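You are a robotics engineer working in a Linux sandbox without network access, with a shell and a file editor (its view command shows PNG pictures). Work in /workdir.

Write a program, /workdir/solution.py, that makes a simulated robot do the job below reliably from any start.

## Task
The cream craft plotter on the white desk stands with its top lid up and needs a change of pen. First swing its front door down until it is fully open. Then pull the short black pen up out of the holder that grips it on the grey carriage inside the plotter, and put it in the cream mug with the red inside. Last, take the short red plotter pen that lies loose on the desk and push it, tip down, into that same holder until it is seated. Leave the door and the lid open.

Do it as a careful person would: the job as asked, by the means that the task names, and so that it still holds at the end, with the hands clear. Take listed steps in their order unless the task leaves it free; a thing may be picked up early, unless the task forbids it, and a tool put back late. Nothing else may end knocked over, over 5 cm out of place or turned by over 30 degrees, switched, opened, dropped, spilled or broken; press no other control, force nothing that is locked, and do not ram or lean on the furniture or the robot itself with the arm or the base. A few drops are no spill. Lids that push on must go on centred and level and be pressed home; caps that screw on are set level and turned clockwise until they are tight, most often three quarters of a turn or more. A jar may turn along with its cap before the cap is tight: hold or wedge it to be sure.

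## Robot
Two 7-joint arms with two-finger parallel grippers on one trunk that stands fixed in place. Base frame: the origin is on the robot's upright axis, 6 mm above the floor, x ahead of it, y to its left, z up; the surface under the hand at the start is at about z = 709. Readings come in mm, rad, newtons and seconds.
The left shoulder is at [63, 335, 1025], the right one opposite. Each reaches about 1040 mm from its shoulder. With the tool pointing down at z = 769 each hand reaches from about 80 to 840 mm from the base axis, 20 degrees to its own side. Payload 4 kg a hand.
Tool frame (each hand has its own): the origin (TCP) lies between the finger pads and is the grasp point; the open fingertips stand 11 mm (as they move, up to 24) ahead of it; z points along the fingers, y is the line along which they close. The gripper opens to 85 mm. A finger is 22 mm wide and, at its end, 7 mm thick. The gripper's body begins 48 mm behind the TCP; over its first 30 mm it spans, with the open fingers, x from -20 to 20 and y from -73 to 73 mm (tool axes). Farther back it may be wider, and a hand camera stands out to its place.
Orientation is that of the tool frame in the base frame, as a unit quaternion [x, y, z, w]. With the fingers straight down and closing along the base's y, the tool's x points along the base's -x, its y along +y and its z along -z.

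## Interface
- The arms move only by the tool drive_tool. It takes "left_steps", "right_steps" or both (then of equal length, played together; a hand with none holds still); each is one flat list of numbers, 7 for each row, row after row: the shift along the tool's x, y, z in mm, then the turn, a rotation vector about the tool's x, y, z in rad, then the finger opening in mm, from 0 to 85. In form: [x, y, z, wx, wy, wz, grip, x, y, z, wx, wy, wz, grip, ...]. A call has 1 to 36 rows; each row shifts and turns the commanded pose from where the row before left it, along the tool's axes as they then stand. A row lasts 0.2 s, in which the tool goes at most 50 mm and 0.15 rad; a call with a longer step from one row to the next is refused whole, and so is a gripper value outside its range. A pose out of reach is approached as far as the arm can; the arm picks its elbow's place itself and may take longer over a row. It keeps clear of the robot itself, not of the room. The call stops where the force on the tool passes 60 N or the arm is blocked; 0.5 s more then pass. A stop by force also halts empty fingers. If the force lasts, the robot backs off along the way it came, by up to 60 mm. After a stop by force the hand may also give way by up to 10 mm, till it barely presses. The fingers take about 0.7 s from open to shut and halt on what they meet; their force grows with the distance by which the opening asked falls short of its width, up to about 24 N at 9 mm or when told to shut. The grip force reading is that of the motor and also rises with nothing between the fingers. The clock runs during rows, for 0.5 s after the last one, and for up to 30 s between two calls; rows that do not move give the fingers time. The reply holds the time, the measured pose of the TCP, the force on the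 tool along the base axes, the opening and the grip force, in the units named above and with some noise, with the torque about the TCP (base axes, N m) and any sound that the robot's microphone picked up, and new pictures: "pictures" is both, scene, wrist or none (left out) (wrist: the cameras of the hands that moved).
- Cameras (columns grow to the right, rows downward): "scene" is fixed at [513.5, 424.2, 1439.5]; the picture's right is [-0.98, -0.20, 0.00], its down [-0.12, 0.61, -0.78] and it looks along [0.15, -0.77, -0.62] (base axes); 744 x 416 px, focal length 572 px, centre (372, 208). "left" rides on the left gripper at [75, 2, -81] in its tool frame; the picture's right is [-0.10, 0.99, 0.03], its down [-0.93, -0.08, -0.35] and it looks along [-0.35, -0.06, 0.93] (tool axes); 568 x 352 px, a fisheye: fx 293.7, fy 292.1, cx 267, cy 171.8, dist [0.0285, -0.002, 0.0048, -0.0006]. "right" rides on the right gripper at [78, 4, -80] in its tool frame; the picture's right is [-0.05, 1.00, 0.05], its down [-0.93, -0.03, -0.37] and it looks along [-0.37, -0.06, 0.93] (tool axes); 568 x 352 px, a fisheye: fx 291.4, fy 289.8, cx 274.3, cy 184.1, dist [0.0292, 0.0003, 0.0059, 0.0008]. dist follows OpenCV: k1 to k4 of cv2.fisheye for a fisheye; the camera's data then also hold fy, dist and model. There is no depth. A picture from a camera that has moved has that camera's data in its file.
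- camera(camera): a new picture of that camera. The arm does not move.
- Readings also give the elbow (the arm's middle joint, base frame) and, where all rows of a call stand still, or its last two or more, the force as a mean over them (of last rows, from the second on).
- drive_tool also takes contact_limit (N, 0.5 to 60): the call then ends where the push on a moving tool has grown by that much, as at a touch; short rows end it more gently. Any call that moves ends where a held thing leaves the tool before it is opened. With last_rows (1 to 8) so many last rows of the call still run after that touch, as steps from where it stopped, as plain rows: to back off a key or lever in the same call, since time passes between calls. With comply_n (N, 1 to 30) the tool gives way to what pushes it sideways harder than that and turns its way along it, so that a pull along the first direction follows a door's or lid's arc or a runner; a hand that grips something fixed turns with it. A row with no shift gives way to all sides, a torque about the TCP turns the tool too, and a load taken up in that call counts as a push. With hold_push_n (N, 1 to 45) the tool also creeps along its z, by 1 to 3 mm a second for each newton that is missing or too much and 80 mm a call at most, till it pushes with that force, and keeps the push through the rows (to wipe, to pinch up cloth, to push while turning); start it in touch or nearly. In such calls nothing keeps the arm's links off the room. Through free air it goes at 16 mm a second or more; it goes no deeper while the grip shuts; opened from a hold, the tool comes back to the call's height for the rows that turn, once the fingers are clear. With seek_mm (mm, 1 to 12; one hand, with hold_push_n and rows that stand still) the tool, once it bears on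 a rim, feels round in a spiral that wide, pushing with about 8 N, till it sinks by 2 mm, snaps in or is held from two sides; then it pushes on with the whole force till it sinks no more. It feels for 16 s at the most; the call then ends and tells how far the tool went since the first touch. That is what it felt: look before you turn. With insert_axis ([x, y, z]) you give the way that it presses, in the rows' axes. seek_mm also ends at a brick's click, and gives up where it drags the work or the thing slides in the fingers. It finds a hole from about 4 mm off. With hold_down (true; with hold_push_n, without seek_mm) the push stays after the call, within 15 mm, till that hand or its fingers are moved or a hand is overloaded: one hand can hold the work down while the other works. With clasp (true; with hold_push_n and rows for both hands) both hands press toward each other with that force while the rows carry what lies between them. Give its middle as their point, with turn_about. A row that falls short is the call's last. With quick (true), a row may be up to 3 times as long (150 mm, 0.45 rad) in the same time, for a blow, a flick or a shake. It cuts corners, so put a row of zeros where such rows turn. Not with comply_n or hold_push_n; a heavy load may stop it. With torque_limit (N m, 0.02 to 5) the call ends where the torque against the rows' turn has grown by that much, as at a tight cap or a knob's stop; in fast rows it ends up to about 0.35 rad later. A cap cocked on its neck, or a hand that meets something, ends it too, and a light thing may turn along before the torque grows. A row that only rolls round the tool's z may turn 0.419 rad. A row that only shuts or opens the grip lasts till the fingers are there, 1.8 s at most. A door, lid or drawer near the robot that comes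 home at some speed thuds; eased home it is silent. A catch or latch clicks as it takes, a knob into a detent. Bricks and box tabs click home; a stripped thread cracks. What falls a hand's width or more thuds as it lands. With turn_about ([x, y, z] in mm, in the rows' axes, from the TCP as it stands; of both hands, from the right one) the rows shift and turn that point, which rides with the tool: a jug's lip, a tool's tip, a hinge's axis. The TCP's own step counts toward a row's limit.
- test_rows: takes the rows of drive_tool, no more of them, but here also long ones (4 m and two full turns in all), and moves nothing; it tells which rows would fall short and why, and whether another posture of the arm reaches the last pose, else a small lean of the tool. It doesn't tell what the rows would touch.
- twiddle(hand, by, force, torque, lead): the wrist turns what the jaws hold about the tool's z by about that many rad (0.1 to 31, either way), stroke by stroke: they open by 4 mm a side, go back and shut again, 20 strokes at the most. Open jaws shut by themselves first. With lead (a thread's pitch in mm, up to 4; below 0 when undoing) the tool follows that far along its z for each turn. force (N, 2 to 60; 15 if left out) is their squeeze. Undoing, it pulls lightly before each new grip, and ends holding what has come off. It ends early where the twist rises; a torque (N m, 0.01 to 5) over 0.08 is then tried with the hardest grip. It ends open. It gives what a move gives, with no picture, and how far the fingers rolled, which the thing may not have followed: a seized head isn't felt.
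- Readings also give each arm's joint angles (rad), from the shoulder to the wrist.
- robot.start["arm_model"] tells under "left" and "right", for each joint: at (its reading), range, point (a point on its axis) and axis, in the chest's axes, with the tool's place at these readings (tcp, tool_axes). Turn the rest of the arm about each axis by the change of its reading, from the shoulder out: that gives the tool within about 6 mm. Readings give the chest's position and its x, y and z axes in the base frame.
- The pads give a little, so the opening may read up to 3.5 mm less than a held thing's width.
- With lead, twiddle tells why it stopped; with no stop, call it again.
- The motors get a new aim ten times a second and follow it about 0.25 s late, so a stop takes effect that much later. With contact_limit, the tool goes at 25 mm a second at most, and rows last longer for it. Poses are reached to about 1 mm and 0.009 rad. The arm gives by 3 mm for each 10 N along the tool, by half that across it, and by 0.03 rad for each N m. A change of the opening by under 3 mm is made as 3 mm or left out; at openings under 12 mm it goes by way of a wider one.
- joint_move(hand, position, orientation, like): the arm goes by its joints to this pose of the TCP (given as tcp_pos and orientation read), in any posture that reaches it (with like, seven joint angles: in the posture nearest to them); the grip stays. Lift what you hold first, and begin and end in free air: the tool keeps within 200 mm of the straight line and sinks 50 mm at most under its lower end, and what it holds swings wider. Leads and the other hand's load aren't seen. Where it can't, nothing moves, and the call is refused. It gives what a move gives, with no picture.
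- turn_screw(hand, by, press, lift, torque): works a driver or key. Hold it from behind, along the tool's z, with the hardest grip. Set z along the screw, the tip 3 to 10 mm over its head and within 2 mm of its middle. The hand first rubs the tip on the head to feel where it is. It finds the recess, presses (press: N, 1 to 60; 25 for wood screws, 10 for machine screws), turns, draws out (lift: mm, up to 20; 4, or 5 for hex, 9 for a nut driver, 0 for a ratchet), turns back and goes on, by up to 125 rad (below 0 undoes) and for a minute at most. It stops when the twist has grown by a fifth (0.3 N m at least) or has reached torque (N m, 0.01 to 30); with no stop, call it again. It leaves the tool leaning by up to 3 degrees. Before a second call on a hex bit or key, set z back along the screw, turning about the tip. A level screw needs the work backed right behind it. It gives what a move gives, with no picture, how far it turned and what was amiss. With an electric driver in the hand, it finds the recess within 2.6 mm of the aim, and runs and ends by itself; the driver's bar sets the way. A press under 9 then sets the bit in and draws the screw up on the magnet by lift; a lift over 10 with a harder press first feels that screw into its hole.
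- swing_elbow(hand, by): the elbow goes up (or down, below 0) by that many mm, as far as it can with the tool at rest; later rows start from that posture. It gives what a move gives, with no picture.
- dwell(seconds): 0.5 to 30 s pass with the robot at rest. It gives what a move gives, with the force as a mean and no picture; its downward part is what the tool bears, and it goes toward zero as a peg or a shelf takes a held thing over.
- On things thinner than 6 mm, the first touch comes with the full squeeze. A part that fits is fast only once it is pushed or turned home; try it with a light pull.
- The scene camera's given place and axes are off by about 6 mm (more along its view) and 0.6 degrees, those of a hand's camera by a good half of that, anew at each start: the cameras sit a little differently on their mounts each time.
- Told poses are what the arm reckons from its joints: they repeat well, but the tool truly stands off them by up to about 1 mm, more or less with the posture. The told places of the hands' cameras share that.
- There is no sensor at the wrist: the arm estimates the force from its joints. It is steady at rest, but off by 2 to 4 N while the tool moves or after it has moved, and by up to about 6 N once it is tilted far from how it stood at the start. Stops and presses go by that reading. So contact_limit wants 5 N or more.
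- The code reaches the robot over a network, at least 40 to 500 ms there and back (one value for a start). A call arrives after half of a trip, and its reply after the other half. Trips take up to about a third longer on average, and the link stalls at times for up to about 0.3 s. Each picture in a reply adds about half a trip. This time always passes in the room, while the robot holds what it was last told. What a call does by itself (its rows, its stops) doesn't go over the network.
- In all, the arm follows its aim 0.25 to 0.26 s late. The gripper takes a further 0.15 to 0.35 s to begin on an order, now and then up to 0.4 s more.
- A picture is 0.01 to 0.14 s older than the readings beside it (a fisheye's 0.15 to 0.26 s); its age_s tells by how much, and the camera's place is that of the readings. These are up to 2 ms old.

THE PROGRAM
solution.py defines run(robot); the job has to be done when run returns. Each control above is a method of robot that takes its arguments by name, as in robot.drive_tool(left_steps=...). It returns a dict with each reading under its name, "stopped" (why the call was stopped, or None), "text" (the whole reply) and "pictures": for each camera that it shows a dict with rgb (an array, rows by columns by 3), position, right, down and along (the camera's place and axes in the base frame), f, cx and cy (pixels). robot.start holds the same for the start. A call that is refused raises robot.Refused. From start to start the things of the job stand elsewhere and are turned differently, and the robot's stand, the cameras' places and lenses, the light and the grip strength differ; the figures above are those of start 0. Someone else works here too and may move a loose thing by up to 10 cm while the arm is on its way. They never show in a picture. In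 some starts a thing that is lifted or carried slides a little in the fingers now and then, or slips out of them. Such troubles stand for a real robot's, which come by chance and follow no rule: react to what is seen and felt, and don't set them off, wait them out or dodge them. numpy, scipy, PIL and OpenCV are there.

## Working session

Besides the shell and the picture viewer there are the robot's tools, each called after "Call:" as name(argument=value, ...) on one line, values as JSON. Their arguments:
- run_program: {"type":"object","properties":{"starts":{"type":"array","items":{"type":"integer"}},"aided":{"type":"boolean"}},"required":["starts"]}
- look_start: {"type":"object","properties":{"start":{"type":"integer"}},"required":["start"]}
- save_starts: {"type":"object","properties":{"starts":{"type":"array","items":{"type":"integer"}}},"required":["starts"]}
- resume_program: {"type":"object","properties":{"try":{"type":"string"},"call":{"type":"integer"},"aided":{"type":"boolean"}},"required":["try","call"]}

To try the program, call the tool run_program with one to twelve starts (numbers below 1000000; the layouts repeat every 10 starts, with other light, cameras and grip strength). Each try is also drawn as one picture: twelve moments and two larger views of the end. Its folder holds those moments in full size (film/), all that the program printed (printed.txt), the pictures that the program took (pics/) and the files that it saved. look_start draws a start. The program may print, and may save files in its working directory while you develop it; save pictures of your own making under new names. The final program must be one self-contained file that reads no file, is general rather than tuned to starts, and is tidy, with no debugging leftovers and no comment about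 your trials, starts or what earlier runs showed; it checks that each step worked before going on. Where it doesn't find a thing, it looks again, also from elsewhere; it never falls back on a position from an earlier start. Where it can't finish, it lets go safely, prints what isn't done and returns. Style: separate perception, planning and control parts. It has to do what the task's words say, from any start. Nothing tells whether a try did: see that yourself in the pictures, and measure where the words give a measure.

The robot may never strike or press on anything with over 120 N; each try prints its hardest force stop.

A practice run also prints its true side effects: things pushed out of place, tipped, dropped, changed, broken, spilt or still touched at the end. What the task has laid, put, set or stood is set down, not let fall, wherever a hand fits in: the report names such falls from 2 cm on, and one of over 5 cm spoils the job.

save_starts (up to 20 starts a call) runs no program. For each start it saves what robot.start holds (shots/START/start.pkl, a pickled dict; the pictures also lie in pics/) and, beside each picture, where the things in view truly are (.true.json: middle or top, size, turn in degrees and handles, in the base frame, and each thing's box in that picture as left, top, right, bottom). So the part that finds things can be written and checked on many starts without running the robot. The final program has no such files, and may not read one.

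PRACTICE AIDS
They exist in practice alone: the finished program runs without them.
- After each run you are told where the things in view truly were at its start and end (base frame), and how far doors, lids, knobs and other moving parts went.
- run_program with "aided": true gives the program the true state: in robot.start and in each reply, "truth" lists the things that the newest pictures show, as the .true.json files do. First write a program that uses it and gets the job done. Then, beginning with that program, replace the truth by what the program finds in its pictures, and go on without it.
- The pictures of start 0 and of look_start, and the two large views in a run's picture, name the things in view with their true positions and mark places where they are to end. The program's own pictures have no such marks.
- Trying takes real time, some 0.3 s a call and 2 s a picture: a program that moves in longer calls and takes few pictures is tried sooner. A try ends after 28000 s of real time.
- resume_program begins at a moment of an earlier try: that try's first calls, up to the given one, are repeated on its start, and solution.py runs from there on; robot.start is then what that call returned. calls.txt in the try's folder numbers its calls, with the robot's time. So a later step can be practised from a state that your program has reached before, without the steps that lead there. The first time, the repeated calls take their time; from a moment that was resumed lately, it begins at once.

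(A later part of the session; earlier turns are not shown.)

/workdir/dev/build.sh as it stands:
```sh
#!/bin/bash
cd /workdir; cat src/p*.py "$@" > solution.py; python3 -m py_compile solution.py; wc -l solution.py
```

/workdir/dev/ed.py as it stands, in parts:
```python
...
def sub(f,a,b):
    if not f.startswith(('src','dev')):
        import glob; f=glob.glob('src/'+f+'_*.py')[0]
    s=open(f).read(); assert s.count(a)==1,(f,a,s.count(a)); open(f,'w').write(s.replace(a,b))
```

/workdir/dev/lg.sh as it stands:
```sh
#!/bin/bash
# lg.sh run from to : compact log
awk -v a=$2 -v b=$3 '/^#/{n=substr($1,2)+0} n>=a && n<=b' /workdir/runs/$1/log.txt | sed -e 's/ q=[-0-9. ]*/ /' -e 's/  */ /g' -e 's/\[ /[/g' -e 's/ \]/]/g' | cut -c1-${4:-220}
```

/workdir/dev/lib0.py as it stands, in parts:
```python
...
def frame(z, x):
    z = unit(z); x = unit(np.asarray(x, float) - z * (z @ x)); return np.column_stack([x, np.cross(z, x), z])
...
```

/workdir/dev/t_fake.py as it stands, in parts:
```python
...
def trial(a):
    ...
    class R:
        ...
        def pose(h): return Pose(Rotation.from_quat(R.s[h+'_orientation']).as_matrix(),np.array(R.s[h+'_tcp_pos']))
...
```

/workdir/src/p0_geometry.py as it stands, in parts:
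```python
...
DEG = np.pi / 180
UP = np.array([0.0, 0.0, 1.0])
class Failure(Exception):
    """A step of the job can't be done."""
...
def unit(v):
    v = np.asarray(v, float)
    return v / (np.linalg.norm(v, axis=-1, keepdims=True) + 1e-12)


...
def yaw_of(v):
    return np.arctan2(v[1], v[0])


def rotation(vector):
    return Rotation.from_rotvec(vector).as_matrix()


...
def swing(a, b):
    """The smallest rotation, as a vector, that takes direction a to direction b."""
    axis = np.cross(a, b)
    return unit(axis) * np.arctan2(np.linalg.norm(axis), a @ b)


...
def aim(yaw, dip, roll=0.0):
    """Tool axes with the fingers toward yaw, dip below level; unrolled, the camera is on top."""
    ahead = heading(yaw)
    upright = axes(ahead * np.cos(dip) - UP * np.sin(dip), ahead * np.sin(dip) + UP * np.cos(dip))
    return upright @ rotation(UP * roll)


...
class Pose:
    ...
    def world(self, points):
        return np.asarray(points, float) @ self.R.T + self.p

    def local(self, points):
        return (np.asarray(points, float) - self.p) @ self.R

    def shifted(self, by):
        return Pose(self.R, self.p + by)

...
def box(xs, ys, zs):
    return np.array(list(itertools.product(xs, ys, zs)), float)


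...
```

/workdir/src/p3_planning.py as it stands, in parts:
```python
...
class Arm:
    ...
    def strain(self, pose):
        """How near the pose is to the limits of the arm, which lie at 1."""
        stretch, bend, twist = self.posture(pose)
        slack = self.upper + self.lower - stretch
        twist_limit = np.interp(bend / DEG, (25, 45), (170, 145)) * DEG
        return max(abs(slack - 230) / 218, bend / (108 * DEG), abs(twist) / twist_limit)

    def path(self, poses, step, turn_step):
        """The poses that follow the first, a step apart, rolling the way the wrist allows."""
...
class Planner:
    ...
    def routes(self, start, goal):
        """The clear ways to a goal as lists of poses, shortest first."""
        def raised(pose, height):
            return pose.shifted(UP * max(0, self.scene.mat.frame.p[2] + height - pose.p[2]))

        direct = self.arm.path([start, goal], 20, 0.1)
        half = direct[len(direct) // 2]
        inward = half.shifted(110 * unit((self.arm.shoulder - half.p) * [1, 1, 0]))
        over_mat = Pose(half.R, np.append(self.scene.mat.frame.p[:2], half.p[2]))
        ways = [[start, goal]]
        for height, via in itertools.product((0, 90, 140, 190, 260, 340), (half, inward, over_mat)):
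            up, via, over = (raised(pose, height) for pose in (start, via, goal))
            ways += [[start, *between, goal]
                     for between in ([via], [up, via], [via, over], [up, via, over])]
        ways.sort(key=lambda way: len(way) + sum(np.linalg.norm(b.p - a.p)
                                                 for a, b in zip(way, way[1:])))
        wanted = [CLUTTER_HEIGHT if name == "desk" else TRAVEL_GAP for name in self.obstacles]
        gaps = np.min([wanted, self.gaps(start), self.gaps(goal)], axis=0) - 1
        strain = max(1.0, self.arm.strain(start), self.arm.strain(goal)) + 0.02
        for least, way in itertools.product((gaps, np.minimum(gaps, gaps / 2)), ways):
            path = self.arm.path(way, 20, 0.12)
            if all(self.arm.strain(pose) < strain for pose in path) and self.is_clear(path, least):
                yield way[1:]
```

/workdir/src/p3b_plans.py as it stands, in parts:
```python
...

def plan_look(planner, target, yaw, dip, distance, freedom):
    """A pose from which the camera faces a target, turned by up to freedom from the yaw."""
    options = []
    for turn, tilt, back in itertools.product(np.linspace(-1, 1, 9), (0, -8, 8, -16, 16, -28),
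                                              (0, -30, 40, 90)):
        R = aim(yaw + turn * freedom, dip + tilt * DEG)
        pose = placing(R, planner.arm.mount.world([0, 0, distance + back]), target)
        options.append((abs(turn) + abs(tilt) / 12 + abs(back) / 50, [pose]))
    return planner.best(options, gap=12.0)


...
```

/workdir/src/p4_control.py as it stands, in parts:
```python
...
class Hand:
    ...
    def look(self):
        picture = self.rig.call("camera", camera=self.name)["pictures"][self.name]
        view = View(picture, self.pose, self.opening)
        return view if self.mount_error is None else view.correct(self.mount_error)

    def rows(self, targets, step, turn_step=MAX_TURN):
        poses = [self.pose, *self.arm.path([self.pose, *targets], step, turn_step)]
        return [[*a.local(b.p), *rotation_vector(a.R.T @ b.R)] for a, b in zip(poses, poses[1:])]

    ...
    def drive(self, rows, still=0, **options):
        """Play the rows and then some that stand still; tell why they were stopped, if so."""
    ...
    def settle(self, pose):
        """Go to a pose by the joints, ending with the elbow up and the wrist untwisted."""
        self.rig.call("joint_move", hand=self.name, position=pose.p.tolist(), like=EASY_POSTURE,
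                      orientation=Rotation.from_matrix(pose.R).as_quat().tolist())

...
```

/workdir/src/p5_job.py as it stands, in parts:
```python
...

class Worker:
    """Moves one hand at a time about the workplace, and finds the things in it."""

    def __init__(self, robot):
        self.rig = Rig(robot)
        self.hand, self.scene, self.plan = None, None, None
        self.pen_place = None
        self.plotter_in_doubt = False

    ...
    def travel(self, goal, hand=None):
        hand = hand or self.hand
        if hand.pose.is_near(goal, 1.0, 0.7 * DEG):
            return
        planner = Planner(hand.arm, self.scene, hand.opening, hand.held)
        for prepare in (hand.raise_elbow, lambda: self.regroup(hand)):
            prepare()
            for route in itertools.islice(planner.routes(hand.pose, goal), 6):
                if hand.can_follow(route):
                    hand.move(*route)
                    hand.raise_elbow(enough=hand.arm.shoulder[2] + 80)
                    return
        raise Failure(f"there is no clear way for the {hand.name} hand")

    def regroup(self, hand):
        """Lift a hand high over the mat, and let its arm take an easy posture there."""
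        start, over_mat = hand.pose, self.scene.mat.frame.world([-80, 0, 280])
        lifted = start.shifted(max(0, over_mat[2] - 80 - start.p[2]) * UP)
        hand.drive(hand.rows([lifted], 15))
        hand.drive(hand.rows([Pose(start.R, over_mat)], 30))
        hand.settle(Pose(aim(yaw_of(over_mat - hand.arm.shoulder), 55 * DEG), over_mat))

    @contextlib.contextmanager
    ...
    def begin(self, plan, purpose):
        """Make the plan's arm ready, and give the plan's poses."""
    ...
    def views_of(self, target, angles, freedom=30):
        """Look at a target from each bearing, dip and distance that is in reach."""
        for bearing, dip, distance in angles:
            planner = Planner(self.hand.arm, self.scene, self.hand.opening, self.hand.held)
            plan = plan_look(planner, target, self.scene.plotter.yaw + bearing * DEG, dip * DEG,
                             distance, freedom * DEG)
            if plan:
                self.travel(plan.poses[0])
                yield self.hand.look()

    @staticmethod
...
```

```bash
cd /workdir && cat src/p2_things.py
```

```text
# ======================================================================================
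# Perception: the things of the job
# ======================================================================================

MAT_THICKNESS = 2.0


@dataclass(frozen=True)
class Mat:
    """The cutting mat before the plotter. Its frame is on the desk, x pointing to the wall."""
    frame: Pose
    depth: float
    width: float

    @property
    def params(self):
        return np.array([*self.frame.p, yaw_of(self.frame.R[:, 0]), self.depth, self.width])


def mat_solids(params):
    depth, width = params[4:6]
    return [level_pose(*params[:4]).world(
        box((-depth / 2, depth / 2), (-width / 2, width / 2), (0, MAT_THICKNESS)))]


def find_mat(views):
    """Find the mat at the height at which the views agree best on where it is green."""
    best = (0.0, None, None)
    for height in np.arange(620.0, 801.0, 10.0):
        grid = level_grid(np.array([550.0, 50.0, height]), 960, 8.0)
        pixels = [view.project(grid) for view in views]
        votes = sum((view.sample(greenness, at) > 0.2) & view.shows(at)
                    for view, at in zip(views, pixels))
        for patch in patches(votes > 0, 400)[:1]:
            if votes[patch].mean() > best[0]:
                best = (votes[patch].mean(), grid[patch], height)
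    if best[1] is None:
        return None
    corners = cv2.boxPoints(cv2.minAreaRect(best[1][:, :2].astype(np.float32)))
    short, long = sorted((corners[1] - corners[0], corners[2] - corners[1]), key=np.linalg.norm)
    middle = corners.mean(0)
    guess = [*middle, best[2], yaw_of(short * np.sign(short @ middle)),
             np.linalg.norm(short), np.linalg.norm(long)]
    params, _ = fit(views, Model(mat_solids, greenness, 0.1, spacing=6), guess,
                    [40, 40, 30, 0.2, 40, 40], reaches=(24, 16, 12))
    plausible = 180 < params[4] < 370 and 1.1 * params[4] < params[5] < 540
    return Mat(level_pose(*params[:4]), *params[4:]) if plausible else None


def refine_mat(views, mat):
    params, on_edge = fit(views, Model(mat_solids, greenness, 0.1, spacing=6), mat.params,
                          [30, 30, 30, 0.1, 30, 30], reaches=(24, 16, 8, 4, 2, 2))
    return Mat(level_pose(*params[:4]), *params[4:]) if on_edge > 0.6 else None


@dataclass(frozen=True)
class Plotter:
    """The plotter. Its frame is on the desk under the middle of the door, x pointing inward."""
    frame: Pose
    scale: np.ndarray
    door_angle: float

    HINGE = 19.0
    BED = 22.0
    DOOR_TOP = 118.0
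    BAY_END = 176.4
    TOP = 129.0
    FULLY_OPEN = 88 * DEG
    HOLDER_HOME = (61.0, -128.5, 69.3)
    HOLDER_SIDE = 18.6
    HOLDER_HEIGHT = 29.2
    HOLDER_TRAVEL = 8.5

    @staticmethod
    def of(params):
        return Plotter(level_pose(*params[:4]), params[4] + np.array([params[5], 0, params[6]]),
                       params[7])

    @staticmethod
    def behind(mat):
        """A first guess: the shut plotter along the mat's far edge."""
        return Plotter(mat.frame @ level_pose(mat.depth / 2 + 20, -20, 0, 0), np.ones(3), 0.0)

    @property
    def yaw(self):
        return yaw_of(self.frame.R[:, 0])

    @property
    def params(self):
        depth, width, height = self.scale
        return np.array([*self.frame.p, self.yaw, width, depth - width, height - width,
                         self.door_angle])

    def at(self, points):
        """Where points of a plotter of nominal size are on this one."""
        return self.frame.world(np.asarray(points, float) * self.scale)

    def on_door(self, points, angle):
        """Where points that turn with the door are, when it is open by an angle."""
        hinge = self.HINGE * UP
        return self.at(Pose(rotation([0, -angle, 0]), hinge).world(points - hinge))

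    def bears(self, point):
        """Whether the point is over the bed or the open door, and so not over the desk."""
        x, y, _ = self.frame.local(point) / self.scale
        return x > self.HINGE - self.DOOR_TOP and abs(y) < self.BAY_END


def plotter_solids(params):
    """The door, the raised lid and two edges of the right housing, all lighter than beside."""
    plotter = Plotter.of(params)
    width = (2.6 - Plotter.BAY_END, Plotter.BAY_END - 2.6)
    door = box((-2.3, 3.1), width, (15.5, Plotter.DOOR_TOP))
    lid = np.vstack([box((x, x + 6), width, [z]) for x, z in ((125.3, 125.8), (130.3, 257))])
    foot, corner, back = plotter.at([[x, -Plotter.BAY_END, z]
                                     for x, z in ((-4, 25), (-4, Plotter.TOP), (125, Plotter.TOP))])
    return [plotter.on_door(door, plotter.door_angle), plotter.at(lid),
            np.array([foot, corner]), np.array([corner, back])]


def find_plotter(views, expected, size_known):
    """Find the plotter near where it is expected, and how far its door is open."""
    model = Model(plotter_solids, lightness, 0.04, spacing=6)
    shifts = lattice((-60, 60), (-60, 60), (0, 0), 4.0)
    tries = []
    for turn, angle in itertools.product(np.arange(-8, 9, 2) * DEG, np.arange(0, 89, 11) * DEG):
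        params = replace(expected, door_angle=angle).params
        params[3] += turn
        scores = search(views, replace(model, spacing=16), params, shifts, 4)
        params[:3] += shifts[scores.argmax()]
        tries.append((scores.max(), params))
    size_spread = [0.001] * 3 if size_known else [0.1, 0.01, 0.01]
    params, on_edge = fit(views, model, max(tries, key=lambda one: one[0])[1],
                          [20, 20, 0.2, 0.1, *size_spread, 0.2], reaches=(14, 8, 4, 2, 2))
    return Plotter.of(params) if on_edge > 0.65 else None


@dataclass(frozen=True)
class Pen:
    """A plotter pen by its middle, where the collar is, and the direction of its tip."""
    middle: np.ndarray
    direction: np.ndarray
    scale: float

    RADIUS = 5.2
    COLLAR = 8.3
    LYING_DIP = -4.5 * DEG

    @property
    def half_length(self):
        return 41.0 * self.scale

    @property
    def tip(self):
        return self.middle + self.half_length * self.direction

    @property
    def lying_frame(self):
        return Pose(axes(self.direction, UP), self.middle)

    def carried(self, pose):
        """The pen, given in the frame of a pose, in the frame outside it."""
        return Pen(pose.world(self.middle), pose.R @ self.direction, self.scale)

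    def solids(self):
        """The rear part, the collar and the front part."""
        frame = Pose(axes(self.direction, np.array([0.61, 0.37, 0.7])), self.middle)
        parts = (lathed((self.RADIUS, -41), (self.RADIUS, -3.5)),
                 lathed((self.COLLAR, -3.5), (self.COLLAR, 0.3)),
                 lathed((self.RADIUS, 0.3), (self.RADIUS, 28), (0.6, 41)))
        return [frame.world(part * self.scale) for part in parts]


@dataclass(frozen=True)
class Ink:
    """How a pen of one colour stands out, and how well it must match to be told from clutter."""
    name: str
    channel: object
    contrast: float
    least_match: float


BLACK = Ink("black", vividness, -0.04, 0.87)
RED = Ink("red", red_excess, 0.04, 0.6)


def find_holder(views, plotter):
    """The middle of the pen holder's mouth, from the dark slider beside it on its pale bar."""
    def slider(holder):
        return [Pose(plotter.frame.R, holder).world(box((-10.7, 10.7), ys, zs) * plotter.scale)
                for ys, zs in (((-35.4, -10.7), (9, 15.8)), ((-16, -10.7), (-11, 15.8)))]

    def model_at(holder):
        pen = Pen(holder, -UP, plotter.scale[1])
        return Model(slider, brightness, -0.03, pen.solids()[:2], spacing=2)

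    shifts = lattice((-10, 10), (-10, 10), (0, 0), 2.0) @ plotter.frame.R.T
    tries = []
    for start in plotter.at(Plotter.HOLDER_HOME + lattice((-30, 30), (0, 280), (0, 0), 20.0)):
        scores = search(views, model_at(start), start, shifts, 5)
        tries.append((scores.max(), start + shifts[scores.argmax()]))
    guess = max(tries, key=lambda one: one[0])[1]
    holder, on_edge = fit(views, model_at(guess), guess, [6, 6, 2], reaches=(10, 6, 4, 2, 2))
    return holder if on_edge > 0.55 else None


def find_holder_pen(views, plotter, holder, ink):
    """The pen of this colour that stands in the holder, however deep."""
    def solids(middle):
        return Pen(middle, -UP, plotter.scale[1]).solids()[:2]

    model = Model(solids, ink.channel, ink.contrast, spacing=2)
    shifts = lattice((0, 0), (0, 0), (-7, 36 if ink is RED else 24), 1.0)
    guess = holder + shifts[search(views, model, holder, shifts, 2).argmax()]
    middle, on_edge = fit(views, model, guess, [0.15, 0.15, 5], reaches=(4, 3, 2, 2))
    shaft = middle + np.linspace(8, 34, 10)[None, :, None] * UP
    red = np.median([view.sample(redness, view.project(shaft)) for view in views]) > 0.25
    return Pen(middle, -UP, plotter.scale[1]) if on_edge > 0.57 and red == (ink is RED) else None


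def collar_gap(view, pen):
    """How much of the standing red pen shows between its collar and the holder's rim."""
    depths = np.arange(-15, 35, 0.25)
    near_side = pen.middle + 6 * unit((view.pose.p - pen.middle) * [1, 1, 0])
    red = view.sample(red_excess, view.project(near_side - depths[None, :, None] * UP))[0]
    return depths[np.argmax((red < 0.3 * np.median(red[depths < 0])) & (depths > 0))]


def lying_pen(params):
    x, y, z, yaw, dip, scale = params
    return Pen(np.array([x, y, z]), aim(yaw, dip)[:, 2], scale)


def pen_shapes(view, ink, centre, reach):
    """The middle and the yaw of each patch round a centre that could be a lying pen."""
    grid = level_grid(centre, reach, 1.5)
    pixels = view.project(grid)
    mask = view.sample(redness, pixels) > 0.25
    if ink is BLACK:
        level = view.sample(ink.channel, pixels)
        mask = ~mask & (level < 0.78 * cv2.morphologyEx(level, cv2.MORPH_CLOSE, np.ones((17, 17))))
        mask = cv2.morphologyEx(mask.astype(np.uint8), cv2.MORPH_OPEN, np.ones((3, 3))) > 0
    mask = (mask & view.shows(pixels)).astype(np.uint8)
    for patch in patches(cv2.morphologyEx(mask, cv2.MORPH_CLOSE, np.ones((3, 3))), 130):
        points = grid[patch]
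        variances, directions = np.linalg.eigh(np.cov(points[:, :2].T))
        width, length = np.sqrt(12 * variances)
        if 35 < length < 115 and width < min(32, length / 2):
            yield points.mean(0), yaw_of(directions[:, 1])


def has_ends(view, pen, ink):
    """Whether the pen's colour stops at both its ends, unlike that of a long slit or cord."""
    along = np.array([-49, -30, -20, -10, 10, 20, 49]) * pen.scale
    level = view.sample(ink.channel, view.project(pen.middle + [np.outer(along, pen.direction)]))[0]
    return np.min((np.median(level[1:-1]) - level[[0, -1]]) / ink.contrast) > 2


def find_lying_pen(view, ink, centre, reach, scale):
    """The pen that lies within reach of a centre, with its middle at that height."""
    model = Model(lambda params: lying_pen(params).solids(), ink.channel, ink.contrast, spacing=2)
    shifts = lattice((-20, 20), (-20, 20), (0, 0), 1.5)
    tries = []
    for (middle, yaw), flip in itertools.product(pen_shapes(view, ink, centre, reach), (0, np.pi)):
        params = np.array([*middle, yaw + flip, Pen.LYING_DIP, scale])
        scores = search([view], replace(model, spacing=5), params, shifts, 2)
        params[:3] += shifts[scores.argmax()]
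        tries.append((scores.max(), params))
    found = []
    for _, guess in sorted(tries, key=lambda one: -one[0])[:6]:
        params, on_edge = fit([view], model, guess, [10, 10, 0.3, 0.3, 0.01, 0.03], (6, 4, 2, 2))
        score = search([view], model, params, np.zeros((1, 3)), 1.5)[0]
        match = (on_edge + score) / 2 * Outline(view, model, params).share_in_sight
        if on_edge > 0.75 and match > ink.least_match and has_ends(view, lying_pen(params), ink):
            found.append((match, lying_pen(params)))
    return max(found, key=lambda one: one[0])[1] if found else None


def red_extent(view, pen):
    """Where the red pen in the fingers is seen to begin and to end, measured from its middle."""
    along, across = np.meshgrid(np.arange(-70, 60, 0.25), np.arange(-4, 5))
    pixels = view.project(pen.middle + along[..., None] * pen.direction
                          + across[..., None] * view.tool.R[:, 1])
    red = np.any((view.sample(redness, pixels) > 0.2) & view.shows(pixels), axis=0, keepdims=True)
    runs = patches(cv2.morphologyEx(red.astype(np.uint8), cv2.MORPH_CLOSE, np.ones((1, 41))), 40)
    return along[:1][runs[0]][[0, -1]] if runs else np.zeros(2)


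@dataclass(frozen=True)
class Mug:
    """The mug by the middle and the inner radius of its mouth."""
    mouth: np.ndarray
    radius: float

    FLOOR = 9.0


def find_mug(views, centre, reach, known=None):
    """The mug whose mouth is within reach of a centre: a wide red disc in a pale rim."""
    model = Model(lambda params: [ring(params[3], 0, 48) + params[:3]], paleness, -0.12)
    grid = level_grid(centre, reach, 4.0)
    rises = (0, 0) if known else (-16, 16)
    shifts = lattice((-28, 28), (-28, 28), rises, 4.0)
    spread, least = ([20, 20, 0.5, 0.5], 0.65) if known else ([20, 20, 10, 5], 0.8)
    found = []
    for view in views:
        pixels = view.project(grid)
        for patch in patches((view.sample(redness, pixels) > 0.25) & view.shows(pixels), 40)[:4]:
            guess = np.append(grid[patch].mean(0), known.radius if known else 42.0)
            guess[:3] += shifts[search(views, model, guess, shifts, 5).argmax()]
            params, on_edge = fit(views, model, guess, spread, reaches=(12, 8, 4, 2))
            score = search(views, model, params, np.zeros((1, 3)), 2)[0]
            if on_edge > least and 37 < params[3] < 54 and abs(params[2] - centre[2]) < 25:
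                found.append((score, Mug(params[:3], params[3])))
    return max(found, key=lambda one: one[0])[1] if found else None


def mug_stands(view, mug):
    """Whether what the view shows of the mug's rim is where it should be."""
    model = Model(lambda mouth: [ring(mug.radius, 0, 48) + mouth], paleness, -0.12)
    mouth, on_edge = fit([view], model, mug.mouth, [3, 3, 0.2], reaches=(12, 6, 3))
    return on_edge > 0.6 and np.linalg.norm(mouth - mug.mouth) < 8


def pen_shade(view, mug, desk_height):
    """How much darker than both its sides the darkest pen-wide bar across the mug's floor is."""
    middle = np.append(mug.mouth[:2], desk_height + Mug.FLOOR + Pen.COLLAR)
    strips = box(np.arange(-32, 33), np.arange(-28, 29), [0]).reshape(65, 57, 3)
    shades = []
    for yaw in np.arange(0, 180, 6) * DEG:
        pixels = view.project(level_pose(*middle, yaw).world(strips))
        level = cv2.blur(view.sample(brightness, pixels), (9, 7))
        shades.append(np.percentile(np.minimum(level[:-20], level[20:]) - level[10:-10], 25, 1))
    return np.max(shades)


@dataclass
class Scene:
    """What is known of the workplace so far."""
    mat: Mat
    plotter: Plotter
    holder: np.ndarray = None
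    mug: Mug = None
    failed_poses: tuple = ()

    @property
    def likely_holder(self):
        return self.plotter.at(Plotter.HOLDER_HOME) if self.holder is None else self.holder
```

```bash
cd /workdir && cat > dev/t_a.py <<'E'
import sys; sys.argv=sys.argv[:1]
src=open('/workdir/dev/t_fake.py').read().split("if __name__=='__main__'")[0]
exec(src)
_t=Worker.travel
import sys as S_
def travel(self,goal,hand=None):
    h=hand or self.hand; s=h.pose
    try: return _t(self,goal,hand)
    except Failure as f:
        P=self.scene.plotter.frame
        print(h.name,'from',s.p,why(h.arm,self.scene,h.opening,s,below=20),'\n regrouped',h.pose.p,why(h.arm,self.scene,h.opening,h.pose,below=20),'\n goal',goal.p,P.local(goal.p),why(h.arm,self.scene,h.opening,goal,below=20),file=S_.stderr)
        for p in h.arm.path([h.pose,goal],60,.4): print('   ',p.p,why(h.arm,self.scene,h.opening,p,below=20),file=S_.stderr)
        raise SystemExit
Worker.travel=travel
for a in [(-790,-130,45),(-790,-130,90),(-790,130,90)]:
    try: print(trial(a))
    except SystemExit: pass
E
OMP_NUM_THREADS=1 python3 dev/t_a.py
```

```text
left from [416.67 452.56 983.98] ('strain 0.76 (339,59,-72)', {}) 
 regrouped [287.13 498.45 986.68] ('strain 1.22 (240,21,0)', {'trunk': 19.0}) 
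 goal [221.33 603.73 888.32] [-207.69  140.74  181.64] ('strain 0.96 (296,68,116)', {})
    [265.2  533.54 953.89] ('strain 1.43 (193,43,53)', {})
    [243.26 568.63 921.11] ('strain 1.32 (217,58,95)', {})
    [221.33 603.73 888.32] ('strain 0.96 (296,68,116)', {})
left from [  5.64 479.98 995.56] ('strain 0.93 (308,84,134)', {}) 
 regrouped [-149.42  555.49  986.68] ('strain 1.18 (249,19,0)', {}) 
 goal [221.93 521.59 961.53] [-268.41 -351.93  254.82] ('strain 0.86 (318,66,-102)', {})
    [-96.37 550.65 983.09] ('strain 1.27 (227,24,-12)', {'trunk': -13.9})
    [-43.32 545.8  979.5 ] ('strain 1.33 (216,42,-37)', {'trunk': -64.3})
    [  9.73 540.96 975.9 ] ('strain 1.32 (217,58,-67)', {'trunk': 3.7})
    [ 62.78 536.12 972.31] ('strain 1.26 (229,63,-86)', {})
    [115.83 531.28 968.72] ('strain 1.16 (252,64,-96)', {})
    [168.88 526.43 965.13] ('strain 1.02 (282,65,-100)', {})
    [221.93 521.59 961.53] ('strain 0.86 (318,66,-102)', {})
left from [561.99 414.87 791.76] ('strain 0.48 (541,51,1)', {}) 
 regrouped [110.58 555.49 986.68] ('strain 1.30 (221,29,0)', {'trunk': -96.4}) 
 goal [191.23 796.77 867.47] [  6.77 -61.23 160.76] ('strain 0.90 (323,96,92)', {})
    [126.71 603.75 962.84] ('strain 1.52 (174,29,28)', {'trunk': 8.8})
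    [142.84 652.   939.  ] ('strain 1.64 (147,56,55)', {'trunk': 18.1})
    [158.97 700.26 915.15] ('strain 1.55 (168,77,78)', {'trunk': 14.1})
    [175.1  748.51 891.31] ('strain 1.25 (233,88,89)', {})
    [191.23 796.77 867.47] ('strain 0.90 (323,96,92)', {})
```

```bash
cd /workdir && cat > /tmp/e.py <<'E'
exec(open('/workdir/dev/ed.py').read())
sub('p3_','''        inward = half.shifted(110 * unit((self.arm.shoulder - half.p) * [1, 1, 0]))
        over_mat = Pose(half.R, np.append(self.scene.mat.frame.p[:2], half.p[2]))
        ways = [[start, goal]]
        for height, via in itertools.product((0, 90, 140, 190, 260, 340), (half, inward, over_mat)):
''','''        inward = 110 * unit((self.arm.shoulder - half.p) * [1, 1, 0])
        over_mat = Pose(half.R, np.append(self.scene.mat.frame.p[:2], half.p[2]))
        vias = (half, half.shifted(inward), half.shifted(-inward), over_mat)
        ways = [[start, goal]]
        for height, via in itertools.product((0, 90, 140, 190, 260, 340), vias):
''')
sub('p3b','''def plan_look(planner''','''def easy_pose(arm, scene):
    """A pose high over the mat that is well within the limits of the arm."""
    spots = scene.mat.frame.world(box([-80], (0, -100, 100, -200), [280]))
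    poses = [Pose(aim(yaw_of(spot - arm.shoulder), dip * DEG), spot)
             for dip in (55, 70, 85) for spot in spots]
    return min(poses, key=lambda pose: max(arm.strain(pose), 0.75))


def plan_look(planner''')
sub('p5','''        start, over_mat = hand.pose, self.scene.mat.frame.world([-80, 0, 280])
        lifted = start.shifted(max(0, over_mat[2] - 80 - start.p[2]) * UP)
        hand.drive(hand.rows([lifted], 15))
        hand.drive(hand.rows([Pose(start.R, over_mat)], 30))
        hand.settle(Pose(aim(yaw_of(over_mat - hand.arm.shoulder), 55 * DEG), over_mat))
''','''        start, easy = hand.pose, easy_pose(hand.arm, self.scene)
        lifted = start.shifted(max(0, easy.p[2] - 80 - start.p[2]) * UP)
        hand.drive(hand.rows([lifted], 15))
        hand.drive(hand.rows([Pose(start.R, easy.p)], 30))
        hand.settle(easy)
''')
sub('p5','''                    return
        raise Failure(f"there is no clear way''','''                    return
        self.scene.failed_poses += (goal,)
        raise Failure(f"there is no clear way''')
E
cat dev/ed.py; python3 /tmp/e.py && OMP_NUM_THREADS=1 python3 dev/t_fake.py
```

```text
import os; os.chdir('/workdir')
def sub(f,a,b):
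    if not f.startswith(('src','dev')):
        import glob; f=glob.glob('src/'+f+'_*.py')[0]
    s=open(f).read(); assert s.count(a)==1,(f,a,s.count(a)); open(f,'w').write(s.replace(a,b))Traceback (most recent call last):
  File "/tmp/e.py", line 2, in <module>
    sub('p3_','''        inward = half.shifted(110 * unit((self.arm.shoulder - half.p) * [1, 1, 0]))
    ~~~^^^^^^^^^^^^^^^^^^^^^^^^^^^^^^^^^^^^^^^^^^^^^^^^^^^^^^^^^^^^^^^^^^^^^^^^^^^^^^^^^^^^^^^^^^^^^
            over_mat = Pose(half.R, np.append(self.scene.mat.frame.p[:2], half.p[2]))
            ^^^^^^^^^^^^^^^^^^^^^^^^^^^^^^^^^^^^^^^^^^^^^^^^^^^^^^^^^^^^^^^^^^^^^^^^^
    ...<6 lines>...
            for height, via in itertools.product((0, 90, 140, 190, 260, 340), vias):
            ^^^^^^^^^^^^^^^^^^^^^^^^^^^^^^^^^^^^^^^^^^^^^^^^^^^^^^^^^^^^^^^^^^^^^^^^
    ''')
    ^^^^
  File "<string>", line 4, in sub
IndexError: list index out of range
```

```bash
cd /workdir && sed -i "s/sub('p3_',/sub('p3',/" /tmp/e.py && python3 /tmp/e.py && OMP_NUM_THREADS=1 python3 dev/t_fake.py
```

```text
(-790, -130, -45) r0 p4 OK
(-790, -130, -22) r0 p4 OK
(-790, -130, 0) r0 p3 OK
(-790, -130, 22) r0 p4 OK
(-790, -130, 45) r9 p4 OK
(-790, -130, 68) r12 p4 OK
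(-790, -130, 90) r18 p1 NOPINCH there is no clear way for the left hand.x8 Not done: seating the red pen in the holder.
(-790, 130, -45) r3 p3 OK
(-790, 130, -22) r0 p3 OK
(-790, 130, 0) r0 p3 OK
(-790, 130, 22) r0 p3 OK
(-790, 130, 45) r0 p4 OK
(-790, 130, 68) r4 p3 OK
(-790, 130, 90) r16 p0 NOPINCH there is no clear way for the left hand.x8 Not done: finding the plotter and the mug, opening the door, putting t
(-790, 400, -45) r0 p3 OK
(-790, 400, -22) r0 p4 OK
(-790, 400, 0) r0 p4 OK
(-790, 400, 22) r0 p4 OK
(-790, 400, 45) r0 p4 OK
(-790, 400, 68) r0 p4 OK
(-790, 400, 90) r0 p4 OK
(-900, -130, -45) r0 p4 OK
(-900, -130, -22) r0 p3 OK
(-900, -130, 0) r0 p3 OK
(-900, -130, 22) r0 p4 OK
(-900, -130, 45) r0 p3 OK
(-900, -130, 68) r0 p3 OK
(-900, -130, 90) r0 p4 OK
(-900, 130, -45) r0 p3 OK
(-900, 130, -22) r0 p3 OK
(-900, 130, 0) r0 p3 OK
(-900, 130, 22) r0 p4 OK
(-900, 130, 45) r0 p4 OK
(-900, 130, 68) r0 p3 OK
(-900, 130, 90) r1 p3 OK
(-900, 400, -45) r0 p4 OK
(-900, 400, -22) r0 p4 OK
(-900, 400, 0) r0 p4 OK
(-900, 400, 22) r8 p0 NOPINCH no hand has room to reach the holder.x8 Not done: putting the black pen in the mug, seating the red pen in the
(-900, 400, 45) r8 p1 NOPINCH the red pen wasn't found.x8 Not done: seating the red pen in the holder.
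(-900, 400, 68) r0 p4 OK
(-900, 400, 90) r0 p4 OK
```

```bash
cd /workdir && cat > dev/t_a.py <<'E'
import sys; sys.argv=sys.argv[:1]
src=open('/workdir/dev/t_fake.py').read().split("if __name__=='__main__'")[0]
exec(src)
_t=Worker.regroup
import sys as S_
def regroup(self,h):
    f=S_._getframe(2); goal=f.f_locals.get('goal'); s=h.pose
    if goal:
        pth=h.arm.path([s,goal],20,.12); w=max(pth,key=h.arm.strain)
        print(h.name,f.f_back.f_code.co_name,s.p.round(),why(h.arm,self.scene,h.opening,s,below=20),'->',goal.p.round(),why(h.arm,self.scene,h.opening,goal,below=20),'worst',why(h.arm,self.scene,h.opening,w,below=20),file=S_.stderr)
    _t(self,h)
Worker.regroup=regroup
for a in [(-790,-130,45)]:
    try: print(trial(a))
    except SystemExit: pass
E
OMP_NUM_THREADS=1 python3 dev/t_a.py; grep -c . runs/023_start32/log.txt; grep -c 'settle<' runs/023_start32/log.txt; dev/lg.sh 023_start32 0 45 150
```

```text
(-790, -130, 45) r9 p4 OK
160
10
 PEN AT [660.0, 559.0, 799.0] 0
 PEN AT [474.0, 113.0, 736.0] 95
#1 pic scene lookround
#2 pic left lookround
#3 pic right lookround
 find_mat [387.6 525.7 731.6 0.7 280.8 437.4] [0.9] 0.2s
#4 t=4 l unwind<locate_mat<survey p=[298.2 455. 1142.7] F=[-1 0 -1] o=85.2 ez=1415 
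#5 t=7 r unwind<locate_mat<survey p=[374. 38.8 1056.1] F=[1 2 -2] o=85.2 ez=1391 
#7 t=11 r move<cruise<travel p=[-828.4 -670.6 400.6] F=[0 1 -1] o=85.2 ez=1421 
#8 t=12 r move<cruise<travel p=[-828.6 -669.6 398.5] F=[1 1 -1] o=85.2 ez=1420 
#10 t=14 l move<cruise<travel p=[-168.3 25.3 234.7] F=[-1 -1 0] o=85.2 ez=1428 
#11 t=16 l move<cruise<travel p=[-167.9 26.8 233.5] F=[-2 0 0] o=85.2 ez=1428 
#12 pic left calibrate
#14 t=18 l move<cruise<travel p=[-187.7 -63.2 286.6] F=[0 -3 0] o=85.2 ez=1437 
#15 pic left calibrate
#16 t=20 l regroup<travel<calibrate p=[-187.9 -63.5 286.7] F=[-1 -2 0] o=85.2 ez=1437 
#17 t=21 l regroup<travel<calibrate p=[-240.3 20. 279.6] F=[-1 -3 0] o=85.2 ez=1443 
#18 t=29 l settle<regroup<travel p=[-240.6 20.1 280.] F=[-3 -2 0] o=85.2 ez=1418 
#20 t=31 l move<cruise<travel p=[-180. 20.2 325.3] F=[0 -2 0] o=85.2 ez=1411 
#21 t=33 l move<cruise<travel p=[-168.5 76.4 340.2] F=[-3 -2 0] o=85.2 ez=1332 
#22 t=35 l move<cruise<travel p=[-180.7 159.7 193.4] F=[-1 0 0] o=85.2 ez=1122 
#23 t=36 l move<cruise<travel p=[-179.8 161.1 194.5] F=[-2 -1 0] o=85.2 ez=1124 
#24 pic left calibrate
 mount_error [-3. -2.5 9.2 0. -0. -0.] [0.97] 0.6s
 refine_mat [391.7 530.4 724. 0.7 286.7 440.5] [1.0] 0.1s
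#25 t=42 l raise_elbow<travel<locate_plotter p=[-188.4 159.9 202.3] F=[-2 0 0] o=85.2 ez=1333 
#26 t=43 l regroup<travel<locate_plotter p=[-188.5 159.8 202.1] F=[-2 0 0] o=85.2 ez=1333 
#27 t=45 l regroup<travel<locate_plotter p=[-217. 86.8 243.8] F=[-3 1 -1] o=85.2 ez=1388 !! left hand out of reach, approached as far as the arm can: 
#28 t=54 l settle<regroup<travel p=[-243.2 20. 279.5] F=[-1 -1 -1] o=85.2 ez=1423 
#30 t=56 l move<cruise<travel p=[-179.3 -25.3 264.5] F=[-1 -1 0] o=85.2 ez=1388 
#31 t=58 l move<cruise<travel p=[-135.9 -55.4 227.9] F=[-2 -3 1] o=85.2 ez=1262 
#32 t=59 l move<cruise<travel p=[-109.7 -74.6 196.] F=[-1 -4 0] o=85.2 ez=1152 
#33 pic left locateplotter
 find_plotter [528.5 619.5 724.] yaw 40.5 scale [104. 103.8 104.2] door -0.2 [0.95] 2.7s
#34 t=67 l raise_elbow<travel<locate_mug p=[-108. -72.8 196.] F=[-1 -4 1] o=85.2 ez=1327 
#35 test left hand would fall short: row 8 (row 8: joint 1, 6 at its end (1 is at the shoulder); short by 2.0 mm and 0.07 rad; another posture of the 
#36 test left hand would fall short: row 8, 9 (row 8: joint 1, 6 at its end (1 is at the shoulder); short by 2.0 mm and 0.07 rad; another posture of t
#37 test left hand would fall short: row 9 (row 9: joint 1, 6 at its end (1 is at the shoulder); short by 2.0 mm and 0.07 rad; another posture of the 
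#38 test left hand would fall short: row 9, 10 (row 9: joint 1, 6 at its end (1 is at the shoulder); short by 2.0 mm and 0.07 rad; another posture of 
#40 t=69 l move<cruise<travel p=[-122.4 -82.3 239.9] F=[-2 -3 0] o=85.2 ez=1405 
#41 t=70 l move<cruise<travel p=[-124.1 -81.7 238.9] F=[-1 -1 0] o=85.2 ez=1405 
#42 t=72 l move<cruise<travel p=[-137.7 -91.2 281.8] F=[-1 -1 0] o=85.2 ez=1443 
#43 t=76 l move<cruise<travel p=[-182.2 -116.2 298.4] F=[-2 0 1] o=85.2 ez=1326 
#44 t=77 l move<cruise<travel p=[-195.9 -124.3 272.9] F=[-3 2 2] o=85.2 ez=1209 
#45 t=78 l move<cruise<travel p=[-199.9 -127.6 265.3] F=[-2 2 0] o=85.2 ez=1162 left views_of [417. 453. 984.] ('strain 0.76 (339,59,-72)', {}) -> [221. 604. 888.] ('strain 0.96 (296,68,116)', {}) worst ('strain 1.77 (118,69,56)', {'trunk': -28.2})
left views_of [221. 604. 888.] ('strain 0.96 (296,68,116)', {}) -> [470. 508. 893.] ('strain 0.68 (356,65,-83)', {}) worst ('strain 1.90 (90,146,3)', {'trunk': -11.1})
left views_of [541. 516. 838.] ('strain 0.93 (303,58,-47)', {'right housing': 17.3}) -> [508. 598. 799.] ('strain 0.67 (359,69,70)', {}) worst ('strain 1.15 (255,73,-3)', {})
left views_of [542. 518. 837.] ('strain 0.92 (303,58,-47)', {'right housing': 16.0, 'keys': 18.9}) -> [508. 599. 798.] ('strain 0.66 (360,69,70)', {}) worst ('strain 1.14 (256,73,-2)', {'right housing': 18.9})
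left locate_pen [528. 575. 779.] ('strain 0.94 (300,94,47)', {'door': 14.6}) -> [443. 141. 890.] ('strain 0.63 (367,20,-3)', {}) worst ('strain 1.37 (207,67,18)', {'mug': 5.2, "mug's handle": -0.6})
left views_of [515. 612. 867.] ('strain 0.87 (374,93,77)', {}) -> [542. 518. 837.] ('strain 0.92 (303,58,-47)', {'right housing': 16.0, 'keys': 18.9}) worst ('strain 1.20 (244,87,-10)', {'right housing': 15.5, 'keys': 17.3})
left views_of [542. 518. 837.] ('strain 0.92 (303,58,-47)', {'right housing': 16.0, 'keys': 18.9}) -> [508. 599. 798.] ('strain 0.66 (360,69,70)', {}) worst ('strain 1.14 (256,73,-2)', {'right housing': 18.9})
left views_of [542. 518. 837.] ('strain 0.92 (303,58,-47)', {'right housing': 16.0, 'keys': 18.9}) -> [508. 599. 798.] ('strain 0.66 (360,69,70)', {}) worst ('strain 1.14 (256,73,-2)', {'right housing': 18.9})
left withdraw [528. 575. 779.] ('strain 0.94 (300,94,47)', {'door': 14.6}) -> [ 326.  434. 1130.] ('strain 0.82 (504,89,20)', {}) worst ('strain 1.23 (237,60,35)', {})
```

```bash
cd /workdir && cat > /tmp/e.py <<'E'
exec(open('/workdir/dev/ed.py').read())
sub('p3','''        vias = (half, half.shifted(inward), half.shifted(-inward), over_mat)
''','''        steeper = Pose(rotation(swing(half.R[:, 2], -UP) / 2) @ half.R, half.p)
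        vias = (half, half.shifted(inward), half.shifted(-inward), over_mat, steeper)
''')
E
python3 /tmp/e.py && OMP_NUM_THREADS=1 python3 dev/t_fake.py "[(-790,-130,45),(-790,-130,68),(-790,130,68),(-790,130,-45),(-790,130,90),(-790,-130,90)]"; for r in runs/02[1-3]_start*; do echo $r $(grep -m1 find_plotter $r/log.txt | cut -c1-100); done
```

```text
(-790, -130, 45) r2 p4 OK
(-790, -130, 68) r7 p4 OK
(-790, 130, 68) r0 p3 OK
(-790, 130, -45) r2 p3 OK
(-790, 130, 90) r16 p0 NOPINCH there is no clear way for the left hand.x8 Not done: finding the plotter and the mug, opening the door, putting t
(-790, -130, 90) r17 p1 NOPINCH there is no clear way for the left hand.x8 Not done: seating the red pen in the holder.
runs/021_start12 find_plotter [821.9 278.2 727.9] yaw 41.1 scale [102.6 102.8 103. ] door -0.1 [0.96] 2.3s
runs/021_start4 find_plotter [897.5 71.1 708.2] yaw -3.4 scale [ 99.8 99.7 100. ] door 0.1 [0.97] 2.3s
runs/021_start5 find_plotter [914.4 163.3 713.2] yaw 5.0 scale [101.5 101.9 102. ] door 0.3 [0.95] 2.3s
runs/021_start6 find_plotter [857.8 231. 706. ] yaw 43.3 scale [100.3 100.3 100.6] door -0.1 [0.97] 2.4s
runs/022_start30 find_plotter [842.1 -26. 710.1] yaw -5.8 scale [ 99.8 100.3 100.9] door 0.3 [0.97] 2.3s
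runs/022_start31 find_plotter [802.4 54.5 684.9] yaw -4.1 scale [97. 97.4 98. ] door -0.2 [0.98] 2.4s
runs/022_start32 find_plotter [820.4 278.8 728.3] yaw 40.5 scale [102. 102. 102.8] door 0.1 [0.96] 2.6s
runs/022_start33 find_plotter [795. 107.8 724.2] yaw 2.5 scale [100.6 100.6 100.8] door 0.1 [0.96] 2.5s
runs/022_start34 find_plotter [899.1 71.9 706.9] yaw -3.1 scale [100.3 100.4 100.6] door 0.0 [0.97] 2.5s
runs/022_start35 find_plotter [913.1 162.9 713.8] yaw 4.7 scale [101.1 101.4 101.9] door 0.2 [0.96] 2.5s
runs/022_start36 find_plotter [857.1 232. 707.8] yaw 43.5 scale [ 99.9 100. 99.9] door -0.2 [0.98] 2.5s
runs/022_start37 find_plotter [808.9 186.6 704. ] yaw 6.1 scale [ 99.6 99.9 100.4] door -0.0 [0.95] 2.5s
runs/022_start38 find_plotter [837.3 159.7 706.9] yaw 6.9 scale [98.9 98.7 99.2] door -0.6 [0.95] 2.4s
runs/022_start39 find_plotter [843.7 116.3 725.1] yaw -1.9 scale [103.2 103.2 103.3] door -0.5 [0.97] 2.5s
runs/023_start30 find_plotter [842.8 -26.2 708. ] yaw -5.7 scale [100.8 100.9 101.1] door 0.2 [0.97] 2.6s
runs/023_start32 find_plotter [528.5 619.5 724. ] yaw 40.5 scale [104. 103.8 104.2] door -0.2 [0.95] 2.7s
runs/023_start37 find_plotter [807. 185.9 706.7] yaw 6.1 scale [98.8 99.1 99.4] door -0.1 [0.94] 2.6s
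runs/023_start38 find_plotter [836.5 159.2 709.6] yaw 6.9 scale [98.5 98.1 98.3] door -0.4 [0.97] 2.5s
```

```bash
cd /workdir && cat > dev/t_a.py <<'E'
import sys; sys.argv=sys.argv[:1]
src=open('/workdir/dev/t_fake.py').read().split("if __name__=='__main__'")[0]
exec(src)
_t=Worker.travel
import sys as S_
NN=[0]
def travel(self,goal,hand=None):
    h=hand or self.hand; s=h.pose
    try: return _t(self,goal,hand)
    except Failure as f:
        P=self.scene.plotter.frame
        w=max(h.arm.path([h.pose,goal],20,.12),key=h.arm.strain)
        print(S_._getframe(1).f_code.co_name,'regrouped',h.pose.p.round(),why(h.arm,self.scene,h.opening,h.pose,below=20),'goal',goal.p.round(),why(h.arm,self.scene,h.opening,goal,below=20),'worst',why(h.arm,self.scene,h.opening,w,below=20),file=S_.stderr)
        NN[0]+=1
        if NN[0]%4==0: raise SystemExit
        raise
Worker.travel=travel
for a in [(-790,-130,90),(-790,130,90)]:
    try: print(trial(a))
    except SystemExit: pass
E
OMP_NUM_THREADS=1 python3 dev/t_a.py
```

```text
locate_pen regrouped [-249.  555.  987.] ('strain 0.62 (370,37,0)', {}) goal [250. 403. 979.] ('strain 1.00 (287,55,-59)', {}) worst ('strain 1.13 (259,63,-26)', {'trunk': -89.3})
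locate_pen regrouped [-249.  555.  987.] ('strain 0.62 (370,37,0)', {}) goal [250. 403. 979.] ('strain 1.00 (287,55,-59)', {}) worst ('strain 1.13 (259,63,-26)', {'trunk': -89.3})
locate_pen regrouped [-249.  555.  987.] ('strain 0.62 (370,37,0)', {}) goal [250. 403. 979.] ('strain 1.00 (287,55,-59)', {}) worst ('strain 1.13 (259,63,-26)', {'trunk': -89.3})
locate_pen regrouped [-249.  555.  987.] ('strain 0.62 (370,37,0)', {}) goal [250. 403. 979.] ('strain 1.00 (287,55,-59)', {}) worst ('strain 1.13 (259,63,-26)', {'trunk': -89.3})
views_of regrouped [311. 557. 987.] ('strain 0.74 (343,38,0)', {}) goal [-30. 560. 914.] ('strain 0.98 (290,70,130)', {}) worst ('strain 1.52 (174,55,93)', {})
views_of regrouped [311. 557. 987.] ('strain 0.74 (343,38,0)', {}) goal [-30. 560. 914.] ('strain 0.98 (290,70,130)', {}) worst ('strain 1.52 (174,55,93)', {})
views_of regrouped [311. 557. 987.] ('strain 0.74 (343,38,0)', {}) goal [-30. 560. 914.] ('strain 0.98 (290,70,130)', {}) worst ('strain 1.52 (174,55,93)', {})
views_of regrouped [311. 557. 987.] ('strain 0.74 (343,38,0)', {}) goal [-30. 560. 914.] ('strain 0.98 (290,70,130)', {}) worst ('strain 1.52 (174,55,93)', {})
```

```bash
cd /workdir && cat > /tmp/e.py <<'E'
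exec(open('/workdir/dev/ed.py').read())
sub('p5','''class Worker:''','''class NoWay(Failure):
    """No clear way leads to a pose; the hand is still in free air."""


class Worker:''')
sub('p5','''raise Failure(f"there is no clear way''','''raise NoWay(f"there is no clear way''')
sub('p5','''            if plan:
                self.travel(plan.poses[0])
                yield self.hand.look()
''','''            if plan and self.gets_to(plan.poses[0]):
                yield self.hand.look()
''')
sub('p5','''    def regroup(self, hand):''','''    def gets_to(self, goal):
        """Travel to a goal that can be done without; tell whether there was a way."""
        try:
            self.travel(goal)
        except NoWay:
            return False
        return True

    def regroup(self, hand):''')
sub('p5','''            if plan:
                overlook, = self.begin(plan, "look for the pen")
                self.travel(overlook)
                self.hand.set_jaws''','''            if plan and self.gets_to(*self.begin(plan, "look for the pen")):
                self.hand.set_jaws''')
E
python3 /tmp/e.py && OMP_NUM_THREADS=1 python3 dev/t_fake.py "[(-790,130,90),(-790,-130,90)]"; dev/build.sh dev/hooks.py
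```

```text
(-790, 130, 90) r4 p4 there is no clear way for the left hand. OK
(-790, -130, 90) r3 p4 OK
1979 solution.py
```

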